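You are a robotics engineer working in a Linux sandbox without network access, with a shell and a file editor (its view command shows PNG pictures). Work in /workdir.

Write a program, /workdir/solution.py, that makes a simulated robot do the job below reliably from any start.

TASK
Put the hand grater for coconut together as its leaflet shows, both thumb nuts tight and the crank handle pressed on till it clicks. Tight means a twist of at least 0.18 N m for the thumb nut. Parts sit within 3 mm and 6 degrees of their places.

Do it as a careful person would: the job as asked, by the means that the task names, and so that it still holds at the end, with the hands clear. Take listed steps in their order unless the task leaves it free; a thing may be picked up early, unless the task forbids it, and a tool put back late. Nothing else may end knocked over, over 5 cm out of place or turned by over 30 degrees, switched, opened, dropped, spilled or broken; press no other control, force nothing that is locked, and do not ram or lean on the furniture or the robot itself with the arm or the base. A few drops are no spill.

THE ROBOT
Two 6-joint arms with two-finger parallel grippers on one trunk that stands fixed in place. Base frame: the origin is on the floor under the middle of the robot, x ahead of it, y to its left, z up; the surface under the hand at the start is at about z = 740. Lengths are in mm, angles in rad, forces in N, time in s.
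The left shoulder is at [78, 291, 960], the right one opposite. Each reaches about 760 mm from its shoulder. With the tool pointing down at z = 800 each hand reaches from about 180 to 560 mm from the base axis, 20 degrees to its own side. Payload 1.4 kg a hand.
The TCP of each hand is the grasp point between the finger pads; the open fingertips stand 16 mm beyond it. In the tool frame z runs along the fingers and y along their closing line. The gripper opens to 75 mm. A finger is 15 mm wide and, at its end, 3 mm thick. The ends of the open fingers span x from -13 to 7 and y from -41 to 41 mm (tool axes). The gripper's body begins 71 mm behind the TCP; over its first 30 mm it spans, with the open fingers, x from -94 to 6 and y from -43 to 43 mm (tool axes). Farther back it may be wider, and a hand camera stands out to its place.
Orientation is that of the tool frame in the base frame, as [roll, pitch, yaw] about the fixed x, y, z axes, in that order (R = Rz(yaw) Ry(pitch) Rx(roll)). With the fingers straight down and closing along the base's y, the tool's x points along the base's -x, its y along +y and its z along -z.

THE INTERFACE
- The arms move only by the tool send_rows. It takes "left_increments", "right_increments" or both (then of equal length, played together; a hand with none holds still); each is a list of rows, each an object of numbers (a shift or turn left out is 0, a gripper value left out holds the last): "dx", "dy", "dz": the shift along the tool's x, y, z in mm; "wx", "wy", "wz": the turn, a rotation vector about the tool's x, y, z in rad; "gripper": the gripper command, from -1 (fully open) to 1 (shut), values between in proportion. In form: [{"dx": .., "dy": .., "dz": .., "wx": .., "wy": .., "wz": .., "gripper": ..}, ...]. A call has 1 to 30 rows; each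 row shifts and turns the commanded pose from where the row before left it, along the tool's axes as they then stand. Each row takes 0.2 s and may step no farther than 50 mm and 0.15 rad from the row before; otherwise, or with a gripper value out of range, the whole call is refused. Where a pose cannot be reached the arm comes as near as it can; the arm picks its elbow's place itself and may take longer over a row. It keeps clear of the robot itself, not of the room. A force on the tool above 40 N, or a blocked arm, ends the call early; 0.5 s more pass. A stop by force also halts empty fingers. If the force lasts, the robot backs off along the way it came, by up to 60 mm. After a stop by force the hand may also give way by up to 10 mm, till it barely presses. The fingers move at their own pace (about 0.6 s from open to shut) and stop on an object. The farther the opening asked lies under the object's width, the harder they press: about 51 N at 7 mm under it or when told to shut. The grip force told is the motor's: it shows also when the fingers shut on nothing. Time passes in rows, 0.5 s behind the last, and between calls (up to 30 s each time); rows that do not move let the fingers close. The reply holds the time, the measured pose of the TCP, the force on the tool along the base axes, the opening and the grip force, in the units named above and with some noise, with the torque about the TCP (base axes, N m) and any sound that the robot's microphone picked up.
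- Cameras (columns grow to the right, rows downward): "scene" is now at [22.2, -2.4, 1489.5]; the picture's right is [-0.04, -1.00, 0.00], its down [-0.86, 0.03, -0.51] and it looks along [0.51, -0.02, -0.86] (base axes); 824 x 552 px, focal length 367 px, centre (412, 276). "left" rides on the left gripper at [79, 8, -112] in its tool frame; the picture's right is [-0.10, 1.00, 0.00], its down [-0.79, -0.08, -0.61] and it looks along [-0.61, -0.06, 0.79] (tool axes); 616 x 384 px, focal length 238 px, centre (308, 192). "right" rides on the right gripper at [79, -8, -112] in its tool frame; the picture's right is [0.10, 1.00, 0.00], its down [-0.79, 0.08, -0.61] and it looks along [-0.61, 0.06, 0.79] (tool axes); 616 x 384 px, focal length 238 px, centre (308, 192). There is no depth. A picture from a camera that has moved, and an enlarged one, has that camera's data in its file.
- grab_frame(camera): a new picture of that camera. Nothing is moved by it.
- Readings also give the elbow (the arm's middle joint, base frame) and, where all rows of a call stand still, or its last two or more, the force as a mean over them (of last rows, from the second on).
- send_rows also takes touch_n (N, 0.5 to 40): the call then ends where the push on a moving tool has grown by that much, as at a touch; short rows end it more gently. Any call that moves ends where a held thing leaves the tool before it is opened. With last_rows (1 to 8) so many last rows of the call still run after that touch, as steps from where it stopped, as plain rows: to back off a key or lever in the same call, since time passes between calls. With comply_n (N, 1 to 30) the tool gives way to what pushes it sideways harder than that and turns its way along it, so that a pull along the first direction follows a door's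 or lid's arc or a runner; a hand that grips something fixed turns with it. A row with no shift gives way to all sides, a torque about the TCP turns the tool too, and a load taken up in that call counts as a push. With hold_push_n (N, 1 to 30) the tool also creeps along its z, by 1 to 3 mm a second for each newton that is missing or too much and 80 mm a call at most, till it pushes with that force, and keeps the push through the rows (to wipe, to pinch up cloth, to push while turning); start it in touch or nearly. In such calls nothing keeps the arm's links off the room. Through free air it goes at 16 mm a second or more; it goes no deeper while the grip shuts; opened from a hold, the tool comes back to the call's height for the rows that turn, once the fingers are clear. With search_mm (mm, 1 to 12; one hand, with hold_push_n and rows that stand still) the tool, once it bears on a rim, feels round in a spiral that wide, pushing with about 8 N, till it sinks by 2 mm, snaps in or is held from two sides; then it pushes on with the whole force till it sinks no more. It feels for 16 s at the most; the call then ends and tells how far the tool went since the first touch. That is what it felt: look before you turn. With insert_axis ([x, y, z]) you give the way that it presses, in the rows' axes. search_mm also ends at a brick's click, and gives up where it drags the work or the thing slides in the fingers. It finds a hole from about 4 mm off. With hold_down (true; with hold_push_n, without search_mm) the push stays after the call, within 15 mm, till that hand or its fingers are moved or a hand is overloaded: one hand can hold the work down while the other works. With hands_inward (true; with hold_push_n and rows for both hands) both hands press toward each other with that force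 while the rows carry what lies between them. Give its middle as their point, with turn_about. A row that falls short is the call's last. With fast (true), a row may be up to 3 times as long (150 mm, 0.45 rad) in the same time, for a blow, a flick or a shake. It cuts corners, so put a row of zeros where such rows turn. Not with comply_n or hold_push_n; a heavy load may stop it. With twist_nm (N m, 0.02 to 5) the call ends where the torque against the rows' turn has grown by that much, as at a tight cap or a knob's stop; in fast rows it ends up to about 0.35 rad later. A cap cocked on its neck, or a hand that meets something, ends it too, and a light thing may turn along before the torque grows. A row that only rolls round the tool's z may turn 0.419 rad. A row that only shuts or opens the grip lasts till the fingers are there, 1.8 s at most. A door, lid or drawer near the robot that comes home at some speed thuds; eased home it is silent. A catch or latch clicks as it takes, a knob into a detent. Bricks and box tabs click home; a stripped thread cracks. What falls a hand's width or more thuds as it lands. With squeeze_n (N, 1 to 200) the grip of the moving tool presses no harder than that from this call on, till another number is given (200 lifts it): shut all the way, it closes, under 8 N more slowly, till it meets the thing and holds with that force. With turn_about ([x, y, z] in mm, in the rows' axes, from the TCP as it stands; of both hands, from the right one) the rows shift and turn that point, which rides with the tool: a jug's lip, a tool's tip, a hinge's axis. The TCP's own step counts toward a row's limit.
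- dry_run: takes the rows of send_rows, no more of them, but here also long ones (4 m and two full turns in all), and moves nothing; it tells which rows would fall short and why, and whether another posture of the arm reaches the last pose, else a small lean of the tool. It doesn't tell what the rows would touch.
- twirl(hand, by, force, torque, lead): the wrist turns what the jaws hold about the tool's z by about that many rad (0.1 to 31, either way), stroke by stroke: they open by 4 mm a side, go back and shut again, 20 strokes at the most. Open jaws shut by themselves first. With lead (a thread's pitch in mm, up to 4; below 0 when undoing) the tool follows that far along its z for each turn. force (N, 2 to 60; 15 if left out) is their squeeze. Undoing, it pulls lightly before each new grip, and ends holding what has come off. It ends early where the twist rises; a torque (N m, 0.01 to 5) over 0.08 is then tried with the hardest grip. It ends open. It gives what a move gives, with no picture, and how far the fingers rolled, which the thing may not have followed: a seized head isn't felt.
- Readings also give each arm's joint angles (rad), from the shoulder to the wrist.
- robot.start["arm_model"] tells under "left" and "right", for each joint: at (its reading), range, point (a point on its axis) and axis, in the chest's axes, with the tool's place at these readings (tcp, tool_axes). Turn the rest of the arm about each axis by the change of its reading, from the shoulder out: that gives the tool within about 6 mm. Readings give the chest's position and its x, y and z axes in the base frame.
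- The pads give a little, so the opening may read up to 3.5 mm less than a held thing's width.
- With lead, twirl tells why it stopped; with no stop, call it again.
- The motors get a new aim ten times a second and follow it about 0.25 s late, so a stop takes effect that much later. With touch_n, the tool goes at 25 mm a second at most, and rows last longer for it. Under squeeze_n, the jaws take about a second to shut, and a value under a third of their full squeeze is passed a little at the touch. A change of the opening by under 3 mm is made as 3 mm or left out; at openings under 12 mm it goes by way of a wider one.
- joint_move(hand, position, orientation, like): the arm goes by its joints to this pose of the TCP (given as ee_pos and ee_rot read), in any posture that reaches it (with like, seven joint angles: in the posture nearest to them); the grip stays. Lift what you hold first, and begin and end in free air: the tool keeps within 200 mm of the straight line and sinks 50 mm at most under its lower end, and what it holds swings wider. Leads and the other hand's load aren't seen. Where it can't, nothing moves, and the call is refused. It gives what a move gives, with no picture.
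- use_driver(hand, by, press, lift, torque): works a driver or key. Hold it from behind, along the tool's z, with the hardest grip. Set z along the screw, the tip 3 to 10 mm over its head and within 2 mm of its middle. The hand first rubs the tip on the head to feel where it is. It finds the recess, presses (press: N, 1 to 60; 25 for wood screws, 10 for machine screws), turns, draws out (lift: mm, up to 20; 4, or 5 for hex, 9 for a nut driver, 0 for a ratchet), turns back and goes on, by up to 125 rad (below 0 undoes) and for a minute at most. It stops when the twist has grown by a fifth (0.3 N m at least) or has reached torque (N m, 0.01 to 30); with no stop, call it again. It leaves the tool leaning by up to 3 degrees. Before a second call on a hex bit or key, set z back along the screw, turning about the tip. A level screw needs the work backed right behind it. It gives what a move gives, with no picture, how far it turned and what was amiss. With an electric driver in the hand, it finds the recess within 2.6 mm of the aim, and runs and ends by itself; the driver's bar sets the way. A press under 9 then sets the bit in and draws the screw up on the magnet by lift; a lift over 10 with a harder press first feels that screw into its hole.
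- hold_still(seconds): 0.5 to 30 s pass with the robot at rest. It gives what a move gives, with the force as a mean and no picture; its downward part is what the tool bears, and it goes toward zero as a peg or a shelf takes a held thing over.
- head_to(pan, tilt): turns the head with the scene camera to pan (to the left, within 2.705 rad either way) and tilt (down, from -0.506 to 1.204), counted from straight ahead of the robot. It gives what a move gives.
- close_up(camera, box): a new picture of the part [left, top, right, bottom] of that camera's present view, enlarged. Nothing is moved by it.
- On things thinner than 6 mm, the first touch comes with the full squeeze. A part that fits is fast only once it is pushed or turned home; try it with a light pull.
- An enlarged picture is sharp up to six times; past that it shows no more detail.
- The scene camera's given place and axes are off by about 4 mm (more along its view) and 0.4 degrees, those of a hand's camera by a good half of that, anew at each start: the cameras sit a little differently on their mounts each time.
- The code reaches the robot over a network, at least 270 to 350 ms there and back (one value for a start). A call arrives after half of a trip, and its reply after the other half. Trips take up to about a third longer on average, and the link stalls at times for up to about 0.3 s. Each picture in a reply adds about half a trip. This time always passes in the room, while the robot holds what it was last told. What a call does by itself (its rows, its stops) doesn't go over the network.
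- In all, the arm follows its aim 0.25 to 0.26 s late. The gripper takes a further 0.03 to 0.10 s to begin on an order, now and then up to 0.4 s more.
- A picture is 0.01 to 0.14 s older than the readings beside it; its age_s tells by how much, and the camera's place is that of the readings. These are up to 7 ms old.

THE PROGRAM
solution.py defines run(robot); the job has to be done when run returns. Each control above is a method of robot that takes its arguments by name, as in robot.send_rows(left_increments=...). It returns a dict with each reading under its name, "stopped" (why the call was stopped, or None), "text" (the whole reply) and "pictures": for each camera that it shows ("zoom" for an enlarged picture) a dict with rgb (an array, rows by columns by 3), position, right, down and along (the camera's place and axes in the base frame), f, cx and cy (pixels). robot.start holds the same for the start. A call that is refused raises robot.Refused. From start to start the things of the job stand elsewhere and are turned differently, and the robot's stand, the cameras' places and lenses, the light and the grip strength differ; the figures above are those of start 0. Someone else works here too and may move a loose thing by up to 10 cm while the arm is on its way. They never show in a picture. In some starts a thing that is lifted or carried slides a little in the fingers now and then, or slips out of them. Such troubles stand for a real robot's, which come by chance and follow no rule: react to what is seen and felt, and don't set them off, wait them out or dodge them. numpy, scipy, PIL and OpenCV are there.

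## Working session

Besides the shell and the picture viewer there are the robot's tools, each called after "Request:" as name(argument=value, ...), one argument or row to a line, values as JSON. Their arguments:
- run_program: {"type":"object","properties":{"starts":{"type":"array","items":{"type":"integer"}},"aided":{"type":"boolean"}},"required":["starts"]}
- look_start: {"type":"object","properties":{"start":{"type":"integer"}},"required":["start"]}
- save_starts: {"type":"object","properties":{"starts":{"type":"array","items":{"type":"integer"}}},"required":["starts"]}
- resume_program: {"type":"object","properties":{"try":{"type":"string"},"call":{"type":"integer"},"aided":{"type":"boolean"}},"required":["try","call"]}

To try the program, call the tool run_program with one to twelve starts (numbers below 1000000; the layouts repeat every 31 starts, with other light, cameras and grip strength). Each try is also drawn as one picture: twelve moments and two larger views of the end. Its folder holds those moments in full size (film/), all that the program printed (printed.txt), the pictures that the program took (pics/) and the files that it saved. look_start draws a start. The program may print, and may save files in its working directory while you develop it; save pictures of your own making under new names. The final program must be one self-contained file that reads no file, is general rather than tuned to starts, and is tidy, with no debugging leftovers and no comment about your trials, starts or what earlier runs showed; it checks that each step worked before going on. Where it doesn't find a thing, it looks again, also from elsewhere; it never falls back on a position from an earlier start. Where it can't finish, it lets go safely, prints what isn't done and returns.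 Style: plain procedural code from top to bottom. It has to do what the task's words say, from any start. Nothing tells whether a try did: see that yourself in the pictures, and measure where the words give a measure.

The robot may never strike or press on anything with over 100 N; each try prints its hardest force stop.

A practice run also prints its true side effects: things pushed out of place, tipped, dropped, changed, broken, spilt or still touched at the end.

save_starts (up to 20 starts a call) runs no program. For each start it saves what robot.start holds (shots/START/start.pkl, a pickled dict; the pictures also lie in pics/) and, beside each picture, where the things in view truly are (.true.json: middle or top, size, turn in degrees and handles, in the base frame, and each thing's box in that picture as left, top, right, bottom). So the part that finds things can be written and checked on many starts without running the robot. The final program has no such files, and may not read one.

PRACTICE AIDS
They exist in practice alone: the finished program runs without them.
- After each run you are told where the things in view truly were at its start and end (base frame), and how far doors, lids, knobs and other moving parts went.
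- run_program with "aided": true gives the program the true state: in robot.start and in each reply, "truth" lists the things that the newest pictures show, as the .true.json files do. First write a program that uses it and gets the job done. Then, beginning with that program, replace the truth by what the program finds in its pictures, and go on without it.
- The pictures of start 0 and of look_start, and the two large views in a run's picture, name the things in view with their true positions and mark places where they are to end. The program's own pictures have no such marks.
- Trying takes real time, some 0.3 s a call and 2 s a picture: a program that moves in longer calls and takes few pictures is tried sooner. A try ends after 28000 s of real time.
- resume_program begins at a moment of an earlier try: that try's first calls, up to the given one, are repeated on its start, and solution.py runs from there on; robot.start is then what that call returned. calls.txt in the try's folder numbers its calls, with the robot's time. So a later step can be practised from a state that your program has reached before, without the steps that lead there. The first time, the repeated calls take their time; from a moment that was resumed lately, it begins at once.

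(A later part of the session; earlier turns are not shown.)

View /workdir/tmp/a.png

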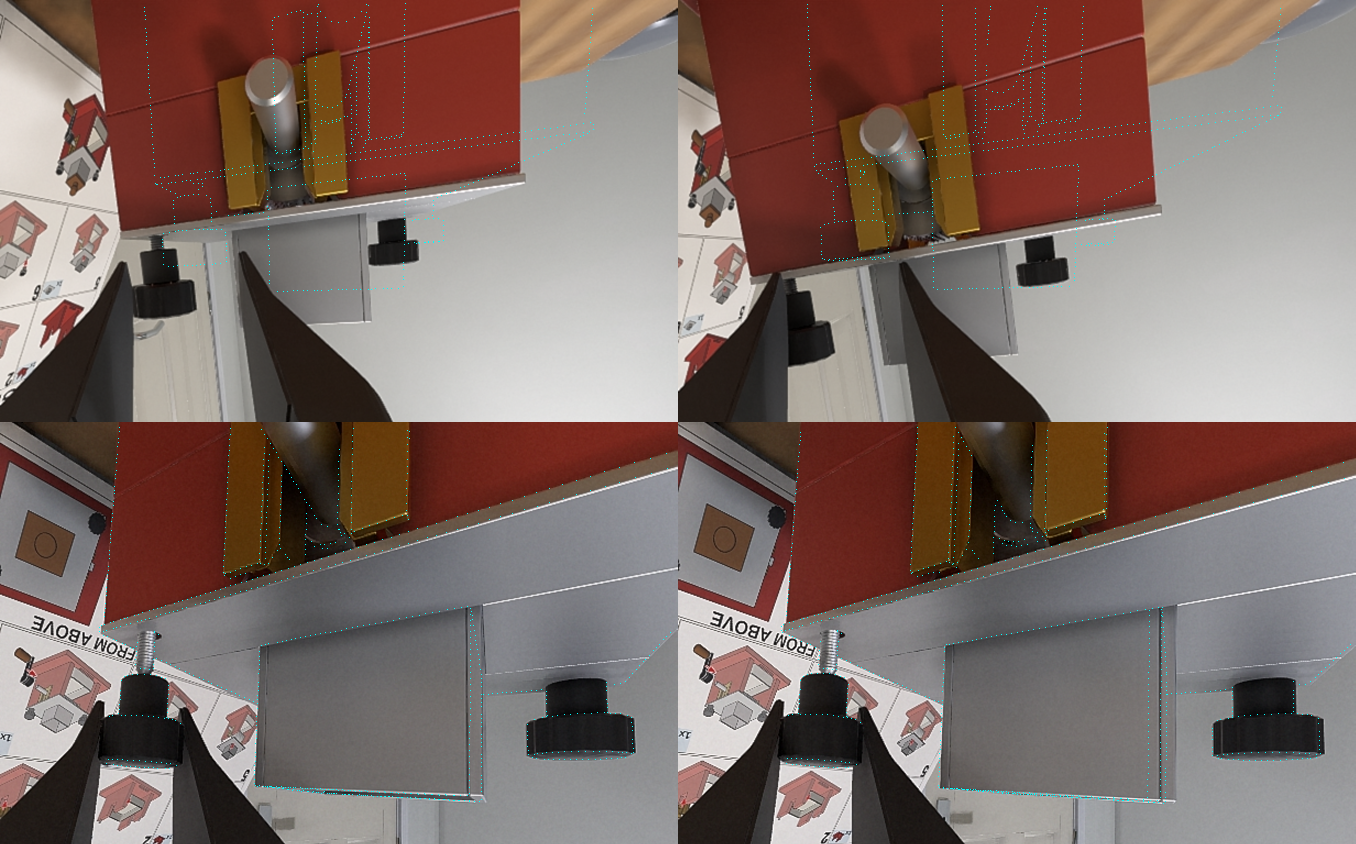

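```bash
cd /workdir; wc -l src/*; ls runs | tail -12
```

```text
   28 src/m0_head.py
  133 src/m1_geometry.py
   75 src/m2_parts.py
  205 src/m3_arms.py
  192 src/m4_vision.py
  253 src/m5_motion.py
  183 src/m6_plan.py
  279 src/m6a_find.py
  199 src/m7_handle.py
  305 src/m8_steps.py
  113 src/m9_run.py
 1965 total
033_start4
034_start4
035_start4
036_start4
037_start0
037_start1
037_start12
037_start3
037_start5
037_start6
037_start8
037_start9
```

```bash
cd /workdir; cat src/m0_head.py src/m1_geometry.py src/m2_parts.py src/m3_arms.py
```

```text
"""Puts the hand grater for coconut together in the order of its leaflet.

The hand cameras find the parts and measure them against models of their edges. Each measure also
corrects a model of how the soft arms' true poses differ from their readings. Lengths are in mm.
"""
from functools import lru_cache
from itertools import product
from types import SimpleNamespace as Bag

import cv2
import numpy as np
from numpy.linalg import inv, norm
from scipy.spatial.transform import Rotation

TABLE = 740.
HANDS = ('left', 'right')
PAINTS = ('red', 'brass', 'black', 'steel', 'wood')
UP = np.array([0., 0., 1.])
DEG = np.pi / 180

# What is known while the program runs; run() fills it.
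now = Bag()


class Trouble(Exception):
    """A move did not go as meant."""


# ---------------------------------------------------------------- geometry

def rot(w):
    return cv2.Rodrigues(np.asarray(w, float))[0]


def rotvec(R):
    return Rotation.from_matrix(R).as_rotvec()


def unit(v):
    return v / np.maximum(np.linalg.norm(v, axis=-1, keepdims=True), 1e-12)


def pose(p=(0, 0, 0), w=(0, 0, 0)):
    """A 4x4 pose from a shift and a rotation vector."""
    T = np.eye(4)
    T[:3, :3], T[:3, 3] = rot(w), p
    return T


def twist(x):
    return pose(x[:3], x[3:])


def untwist(T):
    return np.r_[T[:3, 3], rotvec(T[:3, :3])]


def apply(T, P):
    """Points P under a pose, or under a stack of poses."""
    P = np.asarray(P, float)
    if P.ndim == 1:
        return T[..., :3, :3] @ P + T[..., :3, 3]
    return P @ np.swapaxes(T[..., :3, :3], -1, -2) + T[..., None, :3, 3]


def shifted(T, d):
    """A pose, or a stack of poses, shifted along the outer axes."""
    T = T.copy()
    T[..., :3, 3] += d
    return T


def axes(x, y, z, p):
    T = np.eye(4)
    T[:3] = np.c_[x, y, z, p]
    return T


def gap(A, B):
    """Distance and angle between two poses."""
    d = untwist(inv(A) @ B)
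    return norm(d[:3]), norm(d[3:])


def loft(rings, paint='steel', bevel=0., crease=.6):
    """A convex solid through rings of corners: its face planes, and its edges with their two faces."""
    rings = np.asarray(rings, float)
    corners, after = rings.reshape(-1, 3), np.roll(rings, -1, 1)
    middle = corners.mean(0)
    sides = unit(np.cross(after[1:] - rings[:-1], rings[1:] - after[:-1]))
    sides *= np.sign(np.sum(sides * (rings[:-1] + after[1:] - 2 * middle), -1))[..., None]
    caps = [unit(np.cross(ring, np.roll(ring, -1, 0)).sum(0)) for ring in (rings[0], rings[-1])]
    caps = [n * np.sign(n @ (ring.mean(0) - middle)) for n, ring in zip(caps, (rings[0], rings[-1]))]
    faces = np.concatenate([np.tile(caps[0], rings[:1, :, :1].shape), sides, np.tile(caps[1], rings[:1, :, :1].shape)])
    a, b, n1, n2 = [np.concatenate(pair).reshape(-1, 3) for pair in (
        (rings, rings[:-1]), (after, rings[1:]), (faces[:-1], np.roll(sides, 1, 1)), (faces[1:], sides))]
    normals = np.concatenate([sides.reshape(-1, 3), caps])
    return Bag(a=a, b=b, n1=n1, n2=n2, sharp=np.sum(n1 * n2, 1) < np.cos(crease), normals=normals,
               offsets=(corners @ normals.T).max(0), corners=corners, middle=middle,
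               radius=norm(corners - middle, axis=1).max(), paint=paint, bevel=bevel)


def prism(outline, low, high, axis=2, **look):
    return loft([np.insert(np.asarray(outline, float), axis, h, axis=1) for h in (low, high)], **look)


def box(x0, x1, y0, y1, z0, z1, **look):
    return prism([(x0, y0), (x1, y0), (x1, y1), (x0, y1)], z0, z1, **look)


def lathe(profile, at=(0, 0), axis=2, sides=24, **look):
    """A round solid from (height, radius) pairs."""
    t = np.arange(sides) * 2 * np.pi / sides
    return loft([np.insert(np.c_[np.cos(t), np.sin(t)] * r + at, axis, h, axis=1) for h, r in profile], **look)


def clearance(solids, P, far=40.):
    """About how far each point lies outside the solids (below 0 inside), up to far."""
    d = np.full(len(P), far)
    for s in solids:
        near = np.flatnonzero(np.sum((P - s.middle) ** 2, 1) < (s.radius + far) ** 2)
        if len(near):
            d[near] = np.minimum(d[near], (P[near] @ s.normals.T - s.offsets).max(1))
    return d


def hidden(solids, P, eye, margin):
    """Which of the sight lines from P to eye pass through a solid that is grown by margin."""
    hit = np.zeros(len(P), bool)
    rays = unit(P - eye)
    for s in solids:
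        to = s.middle - eye
        near = np.flatnonzero(~hit & (to @ to - (rays @ to) ** 2 < (s.radius + 2 * abs(margin)) ** 2))
        if len(near):
            a, b = P[near] @ s.normals.T - s.offsets - margin, s.normals @ eye - s.offsets - margin
            t = a / np.where(np.abs(a - b) < 1e-9, 1e-9, a - b)
            enter = np.where(a > 0, np.where(b <= 0, t, 9), 0).max(1)
            hit[near] = enter < np.where((a <= 0) & (b > 0), t, 1).min(1)
    return hit


def shape(solids, step=1.5):
    """A body made of solids: points along its true edges, without the seams between the solids."""
    columns = []
    for s in solids:
        length = norm(s.b - s.a, axis=1)
        count = np.maximum(1, np.round(length / step)).astype(int)
        e = np.repeat(np.arange(len(count)), count)
        along = (np.concatenate([np.arange(k) for k in count]) + .5) / count[e]
        columns.append((s.a[e] + along[:, None] * (s.b - s.a)[e], unit(s.b - s.a)[e], s.n1[e], s.n2[e], s.sharp[e],
                        (length / count)[e], np.full(len(e), s.bevel), np.full(len(e), PAINTS.index(s.paint))))
    p, t, n1, n2, sharp, length, bevel, paint = [np.concatenate(c) for c in zip(*columns)]
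    hollow, left, right = [clearance(solids, p + .2 * unit(d), 1.) < 0 for d in (n1 + n2, n1 - n2, n2 - n1)]
    k = np.where(hollow, (left != right) & sharp, ~left & ~right)
    corners = np.concatenate([s.corners for s in solids])
    dots = np.concatenate([corners, p[k]])
    return Bag(solids=solids, corners=corners, dots=dots[np.unique(np.round(dots / 6), axis=0, return_index=True)[1]],
               p=p[k], t=t[k], n1=n1[k], n2=n2[k], sharp=sharp[k], length=length[k], bevel=(bevel * ~hollow)[k],
               hollow=hollow[k], paint=paint[k])


# ---------------------------------------------------------------- the parts

def frame_solids():
    """x runs along the roller."""
    solids = [box(-100, 100, -80, 80, 0, 18, paint='red', bevel=3.)]
    for s in (1, -1):
        solids.append(box(s * 52, s * 68, -68, 68, 18, 82, paint='red', bevel=.7))
        for t in (1, -1):
            pillar = [(t * 14.5, 82), (t * 68, 82), (t * 68, 128), (t * 17.5, 128), (t * 14.5, 125)]
            solids.append(prism(pillar, s * 52, s * 68, axis=0, paint='red', bevel=.7))
        solids.append(lathe([(128, 3), (143, 3), (144, 2)], at=(s * 60, s * 55), sides=12))
        solids.append(box(-30, 30, s * 67.5, s * 73, 18, 22.3, paint='red', bevel=.8))
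    return solids


def pan_solids():
    def rounded(x, y, r):
        t = np.linspace(0, np.pi / 2, 5)
        return np.concatenate([np.c_[np.cos(t + k * np.pi / 2), np.sin(t + k * np.pi / 2)] * r + (a * (x - r), b * (y - r))
                               for k, (a, b) in enumerate([(1, 1), (-1, 1), (-1, -1), (1, -1)])])
    outer, inner = rounded(48, 65, 9.5), rounded(45.4, 62.4, 6.9)
    return [prism(rounded(45.8, 62.8, 7.3), 0, 2.6)] + [prism([outer[k - 1], outer[k], inner[k], inner[k - 1]], 1.6, 36, bevel=.15)
                                     for k in range(len(outer))]


def block_solids():
    look = dict(paint='brass', bevel=.3)
    solids = [box(-8.7, 8.7, -6.5, 6.5, 0, 12, **look)]
    for t in (1, -1):
        solids.append(prism([(t * 6.5, 0), (t * 14, 0), (t * 14, 44), (t * 9.5, 44), (t * 6.5, 40)], -8.7, 8.7, axis=0, **look))
        solids += [box(s * 8.7, s * 11.5, t * 10, t * 20, 0, 44, **look) for s in (1, -1)]
    return solids


def roller_solids():
    """x runs from the drum's middle to the long end."""
    return [lathe([(a, r), (b, r)], axis=0, sides=sides, bevel=.4) for a, b, r, sides in (
        (-44.5, 44.5, 23, 36), (-47, -44.5, 11, 24), (44.5, 47, 11, 24), (-76, -47, 6, 20), (47, 106, 6, 20))]


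def hopper_solids():
    solids = [box(-70, 70, -68, -25.5, 0, 2.5, bevel=.2), box(-70, 70, 25.5, 68, 0, 2.5, bevel=.2)]
    for s in (1, -1):
        solids += [box(s * 30.5, s * 70, -25.5, 25.5, 0, 2.5, bevel=.2), box(-33, 33, s * 25.5, s * 28, 2.5, 50, bevel=.3),
                   box(s * 30.5, s * 33, -25.5, 25.5, 2.5, 50, bevel=.3), lathe([(2.4, 4), (2.7, 4)], at=(s * 60, s * 55), sides=12)]
    return solids


def nut_solids():
    return [lathe([(0, 7.8), (14, 7.8)], paint='black', bevel=.5), lathe([(14, 13.4), (27.6, 13.4)], paint='black', bevel=.7)]


def crank_solids():
    """x runs from the bore's mouth outward; the arm hangs along -z."""
    return [lathe([(0, 13.1), (25, 13.1)], axis=0, paint='black', bevel=.7),
            box(18.4, 25, -6.8, 6.8, -65, -11.3, paint='black', bevel=.7),
            lathe([(25, 7), (29, 10.2), (65, 10.2), (69, 7)], at=(0, -55), axis=0, paint='wood', crease=1.2)]


def pusher_solids():
    knob = [(64.5, 10.5), (65.1, 12.8), (66.8, 14.4), (69, 15), (78, 15), (80.2, 14.4), (81.9, 12.8), (82.5, 10.5)]
    return [box(-27.5, 27.5, -24, 24, 0, 46, paint='wood', bevel=1.5), box(-34, 34, -29, 29, 46, 52, paint='wood', bevel=.5),
            lathe([(52, 10.5), (64.5, 10.5)], paint='wood', sides=16), lathe(knob, paint='wood')]


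SHAPES = {kind: shape(solids()) for kind, solids in dict(
    frame=frame_solids, pan=pan_solids, block=block_solids, roller=roller_solids, hopper=hopper_solids,
    nut=nut_solids, crank=crank_solids, pusher=pusher_solids).items()}
NAMES = ('frame', 'pan', 'block 1', 'block 2', 'roller', 'hopper', 'nut 1', 'nut 2', 'crank', 'pusher')


def kind_of(name):
    return name.split()[0]


# ---------------------------------------------------------------- the arms

ARM_BASE = {'left': pose((60, 300, 960)), 'right': pose((60, -300, 960))}
UPPER_ARM, FOREARM, WRIST, CROOK = 264., 252.3, 73.8, .2402
TCP = np.array([44., 0., 166.6])
JOINT_LOW = np.array([-2.58, -1.536, CROOK, -1.536, -1.536, -2.059])
JOINT_HIGH = np.array([2.58, 2.059, 3.054, 1.536, 1.536, 2.059])
STIFFNESS = np.array([80., 80., 80., 10., 10., 10.]) * 1000


def chain(q):
    """The tool's pose over the arm's base."""
    return (pose(w=(0, 0, q[0])) @ pose((20, 0, 0), (0, q[1], 0)) @ pose((0, 0, UPPER_ARM), (0, q[2] - CROOK, 0))
            @ pose((0, 0, FOREARM), (0, q[3] + CROOK, 0)) @ pose((0, 0, WRIST), (q[4], 0, 0))
            @ pose(w=(0, 0, q[5])) @ pose(TCP))


def joints(T):
    """The joint angles for a tool pose, or a stack of them, over the arm's base. Out of reach, the elbow overstretches."""
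    W, x, z = apply(T, -TCP), T[..., :3, 0], T[..., :3, 2]
    turn = np.arctan2(W[..., 1], W[..., 0])
    c, s = np.cos(turn), np.sin(turn)
    lean = np.arctan2(z[..., 0] * c + z[..., 1] * s, z[..., 2]) % (2 * np.pi)
    r, h = np.hypot(W[..., 0], W[..., 1]) - 20 - WRIST * np.sin(lean), W[..., 2] - WRIST * np.cos(lean)
    k = (r * r + h * h - UPPER_ARM ** 2 - FOREARM ** 2) / (2 * UPPER_ARM * FOREARM)
    bend = np.arccos(np.clip(k, -1, 1))
    shoulder = np.arctan2(r, h) - np.arctan2(FOREARM * np.sin(bend), UPPER_ARM + FOREARM * np.cos(bend))
    ex = np.stack([np.cos(lean) * c, np.cos(lean) * s, -np.sin(lean)], -1)
    return np.stack([turn, shoulder, bend + CROOK - np.sqrt(2 * np.maximum(k - 1, 0)), lean - shoulder - bend - CROOK,
                     np.arcsin(np.clip(z[..., 0] * s - z[..., 1] * c, -1, 1)),
                     np.arctan2(np.sum(x * np.cross(z, ex), -1), np.sum(x * ex, -1))], -1)


def wind_up(T, push):
    """How far the joints give when the tool, at a pose or a stack of poses over the arm's base, pushes with a force."""
    slopes = np.stack([joints(T @ twist(d)) - joints(T) for d in np.eye(6) * 1e-6], -2) / 1e-6
    force = np.einsum('...ji,...j->...i', T[..., :3, :3], push)
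    return np.einsum('...ij,...j->...i', np.linalg.pinv(slopes)[..., :3], force) / STIFFNESS


def finger_solids(opening):
    solids = [box(-97, 12, -46, 46, -90, -61)]
    for s in (1, -1):
        rings = [[(x, s * (opening / 2 + y), z) for x, y in ((6, 0), (6, thick), (back, thick), (back, 0))]
                 for z, back, thick in ((16, -8, 3), (0, -19, 5), (-15, -33, 9), (-33, -50, 17), (-53, -94, 24), (-63, -94, 24))]
        solids += [loft(pair) for pair in zip(rings, rings[1:])]
    return solids


@lru_cache(None)
def gripper_shape(opening):
    """The fingers, the motor, and the camera on its rod."""
    return shape(finger_solids(opening) + [box(-98, -8, -34, 34, -215, -90), box(-8, 66, -17, 17, -134, -106),
                                           box(66, 109, -29, 29, -139, -96)], step=6.)


# ---------------------------------------------------------------- what is known, as one Kalman filter
#
# For each hand: steady errors of its joints, passing errors of its joints, a shift of its base and a shift
# of its camera. For each part: a shift from its noted pose, which is told on the table, the frame or a hand.

SLOT = {name: slice(a, a + n) for name, a, n in
        [(hand, 24 * i, 24) for i, hand in enumerate(HANDS)] + [(name, 48 + 6 * i, 6) for i, name in enumerate(NAMES)]}
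PASSING = np.array([.25, .3, .3, .4, .45, .6]) * DEG


def read_pose(reply, hand):
    return pose(reply[hand + '_ee_pos'], Rotation.from_euler('xyz', reply[hand + '_ee_rot']).as_rotvec())


def camera_pose(picture):
    u, _, v = np.linalg.svd(np.c_[picture['right'], picture['down'], picture['along']])
    return axes(*(u @ v).T, picture['position'])


def begin(robot):
    start = robot.start
    now.robot, now.reply, now.heard = robot, start, ''
    now.parts, now.unsure, now.lost = {}, {}, set()
    now.grip, now.picked_at, now.way_back, now.failed = {}, {}, {}, []
    now.ground = np.full(CELLS, TABLE)
    now.x = np.zeros(SLOT[NAMES[-1]].stop)
    now.P = np.zeros((len(now.x), len(now.x)))
    now.read = {hand: read_pose(start, hand) for hand in HANDS}
    now.mount = {hand: inv(now.read[hand]) @ camera_pose(start['pictures'][hand]) for hand in HANDS}
    now.lens = {hand: Bag(f=p['f'], centre=np.array([p['cx'], p['cy']])) for hand, p in start['pictures'].items()}
    now.seen_at = {hand: read_joints(hand) for hand in HANDS}
    now.order, now.sag = dict(now.seen_at), {hand: Bag(by=np.zeros(6), at=np.zeros(6)) for hand in HANDS}
    for hand in HANDS:
        now.P[SLOT[hand], SLOT[hand]] = np.diag(np.r_[[2.5 * DEG] * 6, PASSING, [25] * 3, [DEG] * 3, [2] * 3, [.3 * DEG] * 3] ** 2)
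        H = slope(lambda: tool(hand), [hand])
        absorb(H, np.diag([1 / 12 ** 2] * 3 + [0] * 3), np.zeros(6))


def read_joints(hand):
    return joints(inv(ARM_BASE[hand]) @ now.read[hand])


def arm_errors(hand):
    k = now.x[SLOT[hand]]
    return ARM_BASE[hand] @ twist(k[12:18]), k[:6] + k[6:12]


def tool(hand):
    """Where the tool truly is."""
    base, errors = arm_errors(hand)
    return base @ chain(read_joints(hand) + errors)


def mount(hand):
    return now.mount[hand] @ twist(now.x[SLOT[hand]][18:])


def camera(hand):
    return tool(hand) @ mount(hand)


def joint_room(hand, T, push=None):
    """How far the joints stay from their limits (rad) at a true tool pose, or at each of a stack of them."""
    base, errors = arm_errors(hand)
    true = joints(inv(base) @ T) + (0 if push is None else wind_up(inv(base) @ T, push))
    room = np.minimum(true - errors - JOINT_LOW, JOINT_HIGH - true + errors)
    room[..., 2] = np.minimum(room[..., 2], true[..., 2] - CROOK) / 2 - .1
    return room.min(-1)


def where(name):
    """The pose of a part, a tool or the table."""
    if name == 'table':
        return np.eye(4)
    return tool(name) if name in HANDS else where(now.parts[name].on) @ relative(name)


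def relative(name):
    return now.parts[name].pose @ twist(now.x[SLOT[name]])


def spread(mm, rad):
    """The doubt in a pose, as a covariance, from its spread along and about the axes."""
    return np.diag(np.r_[np.broadcast_to(mm, 3), np.broadcast_to(rad, 3)] ** 2)


def seen_from(T, doubt):
    """A doubt in the axes of the pose T."""
    back = inv(T)
    change = np.kron(np.eye(2), back[:3, :3])
    change[:3, 3:] = np.cross(back[:3, 3], back[:3, :3].T).T
    return change @ doubt @ change.T


def flat_spread(T, mm, rad):
    """The doubt in the pose T of a thing that may have slid and turned on a level face."""
    return seen_from(shifted(T, -T[:3, 3]), spread((mm, mm, .15), (.002, .002, rad)))


def grip_spread(T, mm, rad):
    """The doubt in the pose T, in a tool's axes, of a thing that may have slid and turned between the pads."""
    return seen_from(T, spread((mm, .1 + mm / 8, mm), (rad / 4, rad, rad / 4)))


def note(name, on, T, doubt):
    """Note a part anew at the pose T on its carrier, with that much doubt in its own axes."""
    now.parts[name] = Bag(on=on, pose=T, shape=SHAPES[kind_of(name)])
    k = SLOT[name]
    now.x[k] = now.P[k] = now.P[:, k] = 0
    now.P[k, k] = doubt


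def doubt_more(name, doubt):
    now.P[SLOT[name], SLOT[name]] += doubt


def slope(pose_now, names):
    """How a pose changes, in its own axes, with the filter's numbers for these hands and parts."""
    H, back = np.zeros((6, len(now.x))), inv(pose_now())
    for name in set(names) & set(SLOT):
        for i in range(SLOT[name].start, SLOT[name].stop):
            now.x[i] += 1e-6
            D = back @ pose_now() / 1e-6
            now.x[i] -= 1e-6
            H[:, i] = D[0, 3], D[1, 3], D[2, 3], D[2, 1], D[0, 2], D[1, 0]
    return H


def absorb(H, weight, pull):
    """Take in a measure of a pose, given by its information matrix and vector."""
    gain = now.P @ H.T @ inv(np.eye(6) + weight @ H @ now.P @ H.T)
    now.x += gain @ pull
    now.P -= gain @ weight @ H @ now.P
    now.P = (now.P + now.P.T) / 2


def fade(hand):
    """The passing errors of the joints change as the arm moves."""
    q = read_joints(hand)
    moved = norm(q - now.seen_at[hand])
    keep = np.exp(-moved / 1.2 - .1 * min(1, moved / .03))
    k = slice(SLOT[hand].start + 6, SLOT[hand].start + 12)
    now.x[k] *= keep
    now.P[k] *= keep
    now.P[:, k] *= keep
    now.P[k, k] += np.diag(PASSING ** 2) * (1 - keep ** 2)
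    now.seen_at[hand] = q
```

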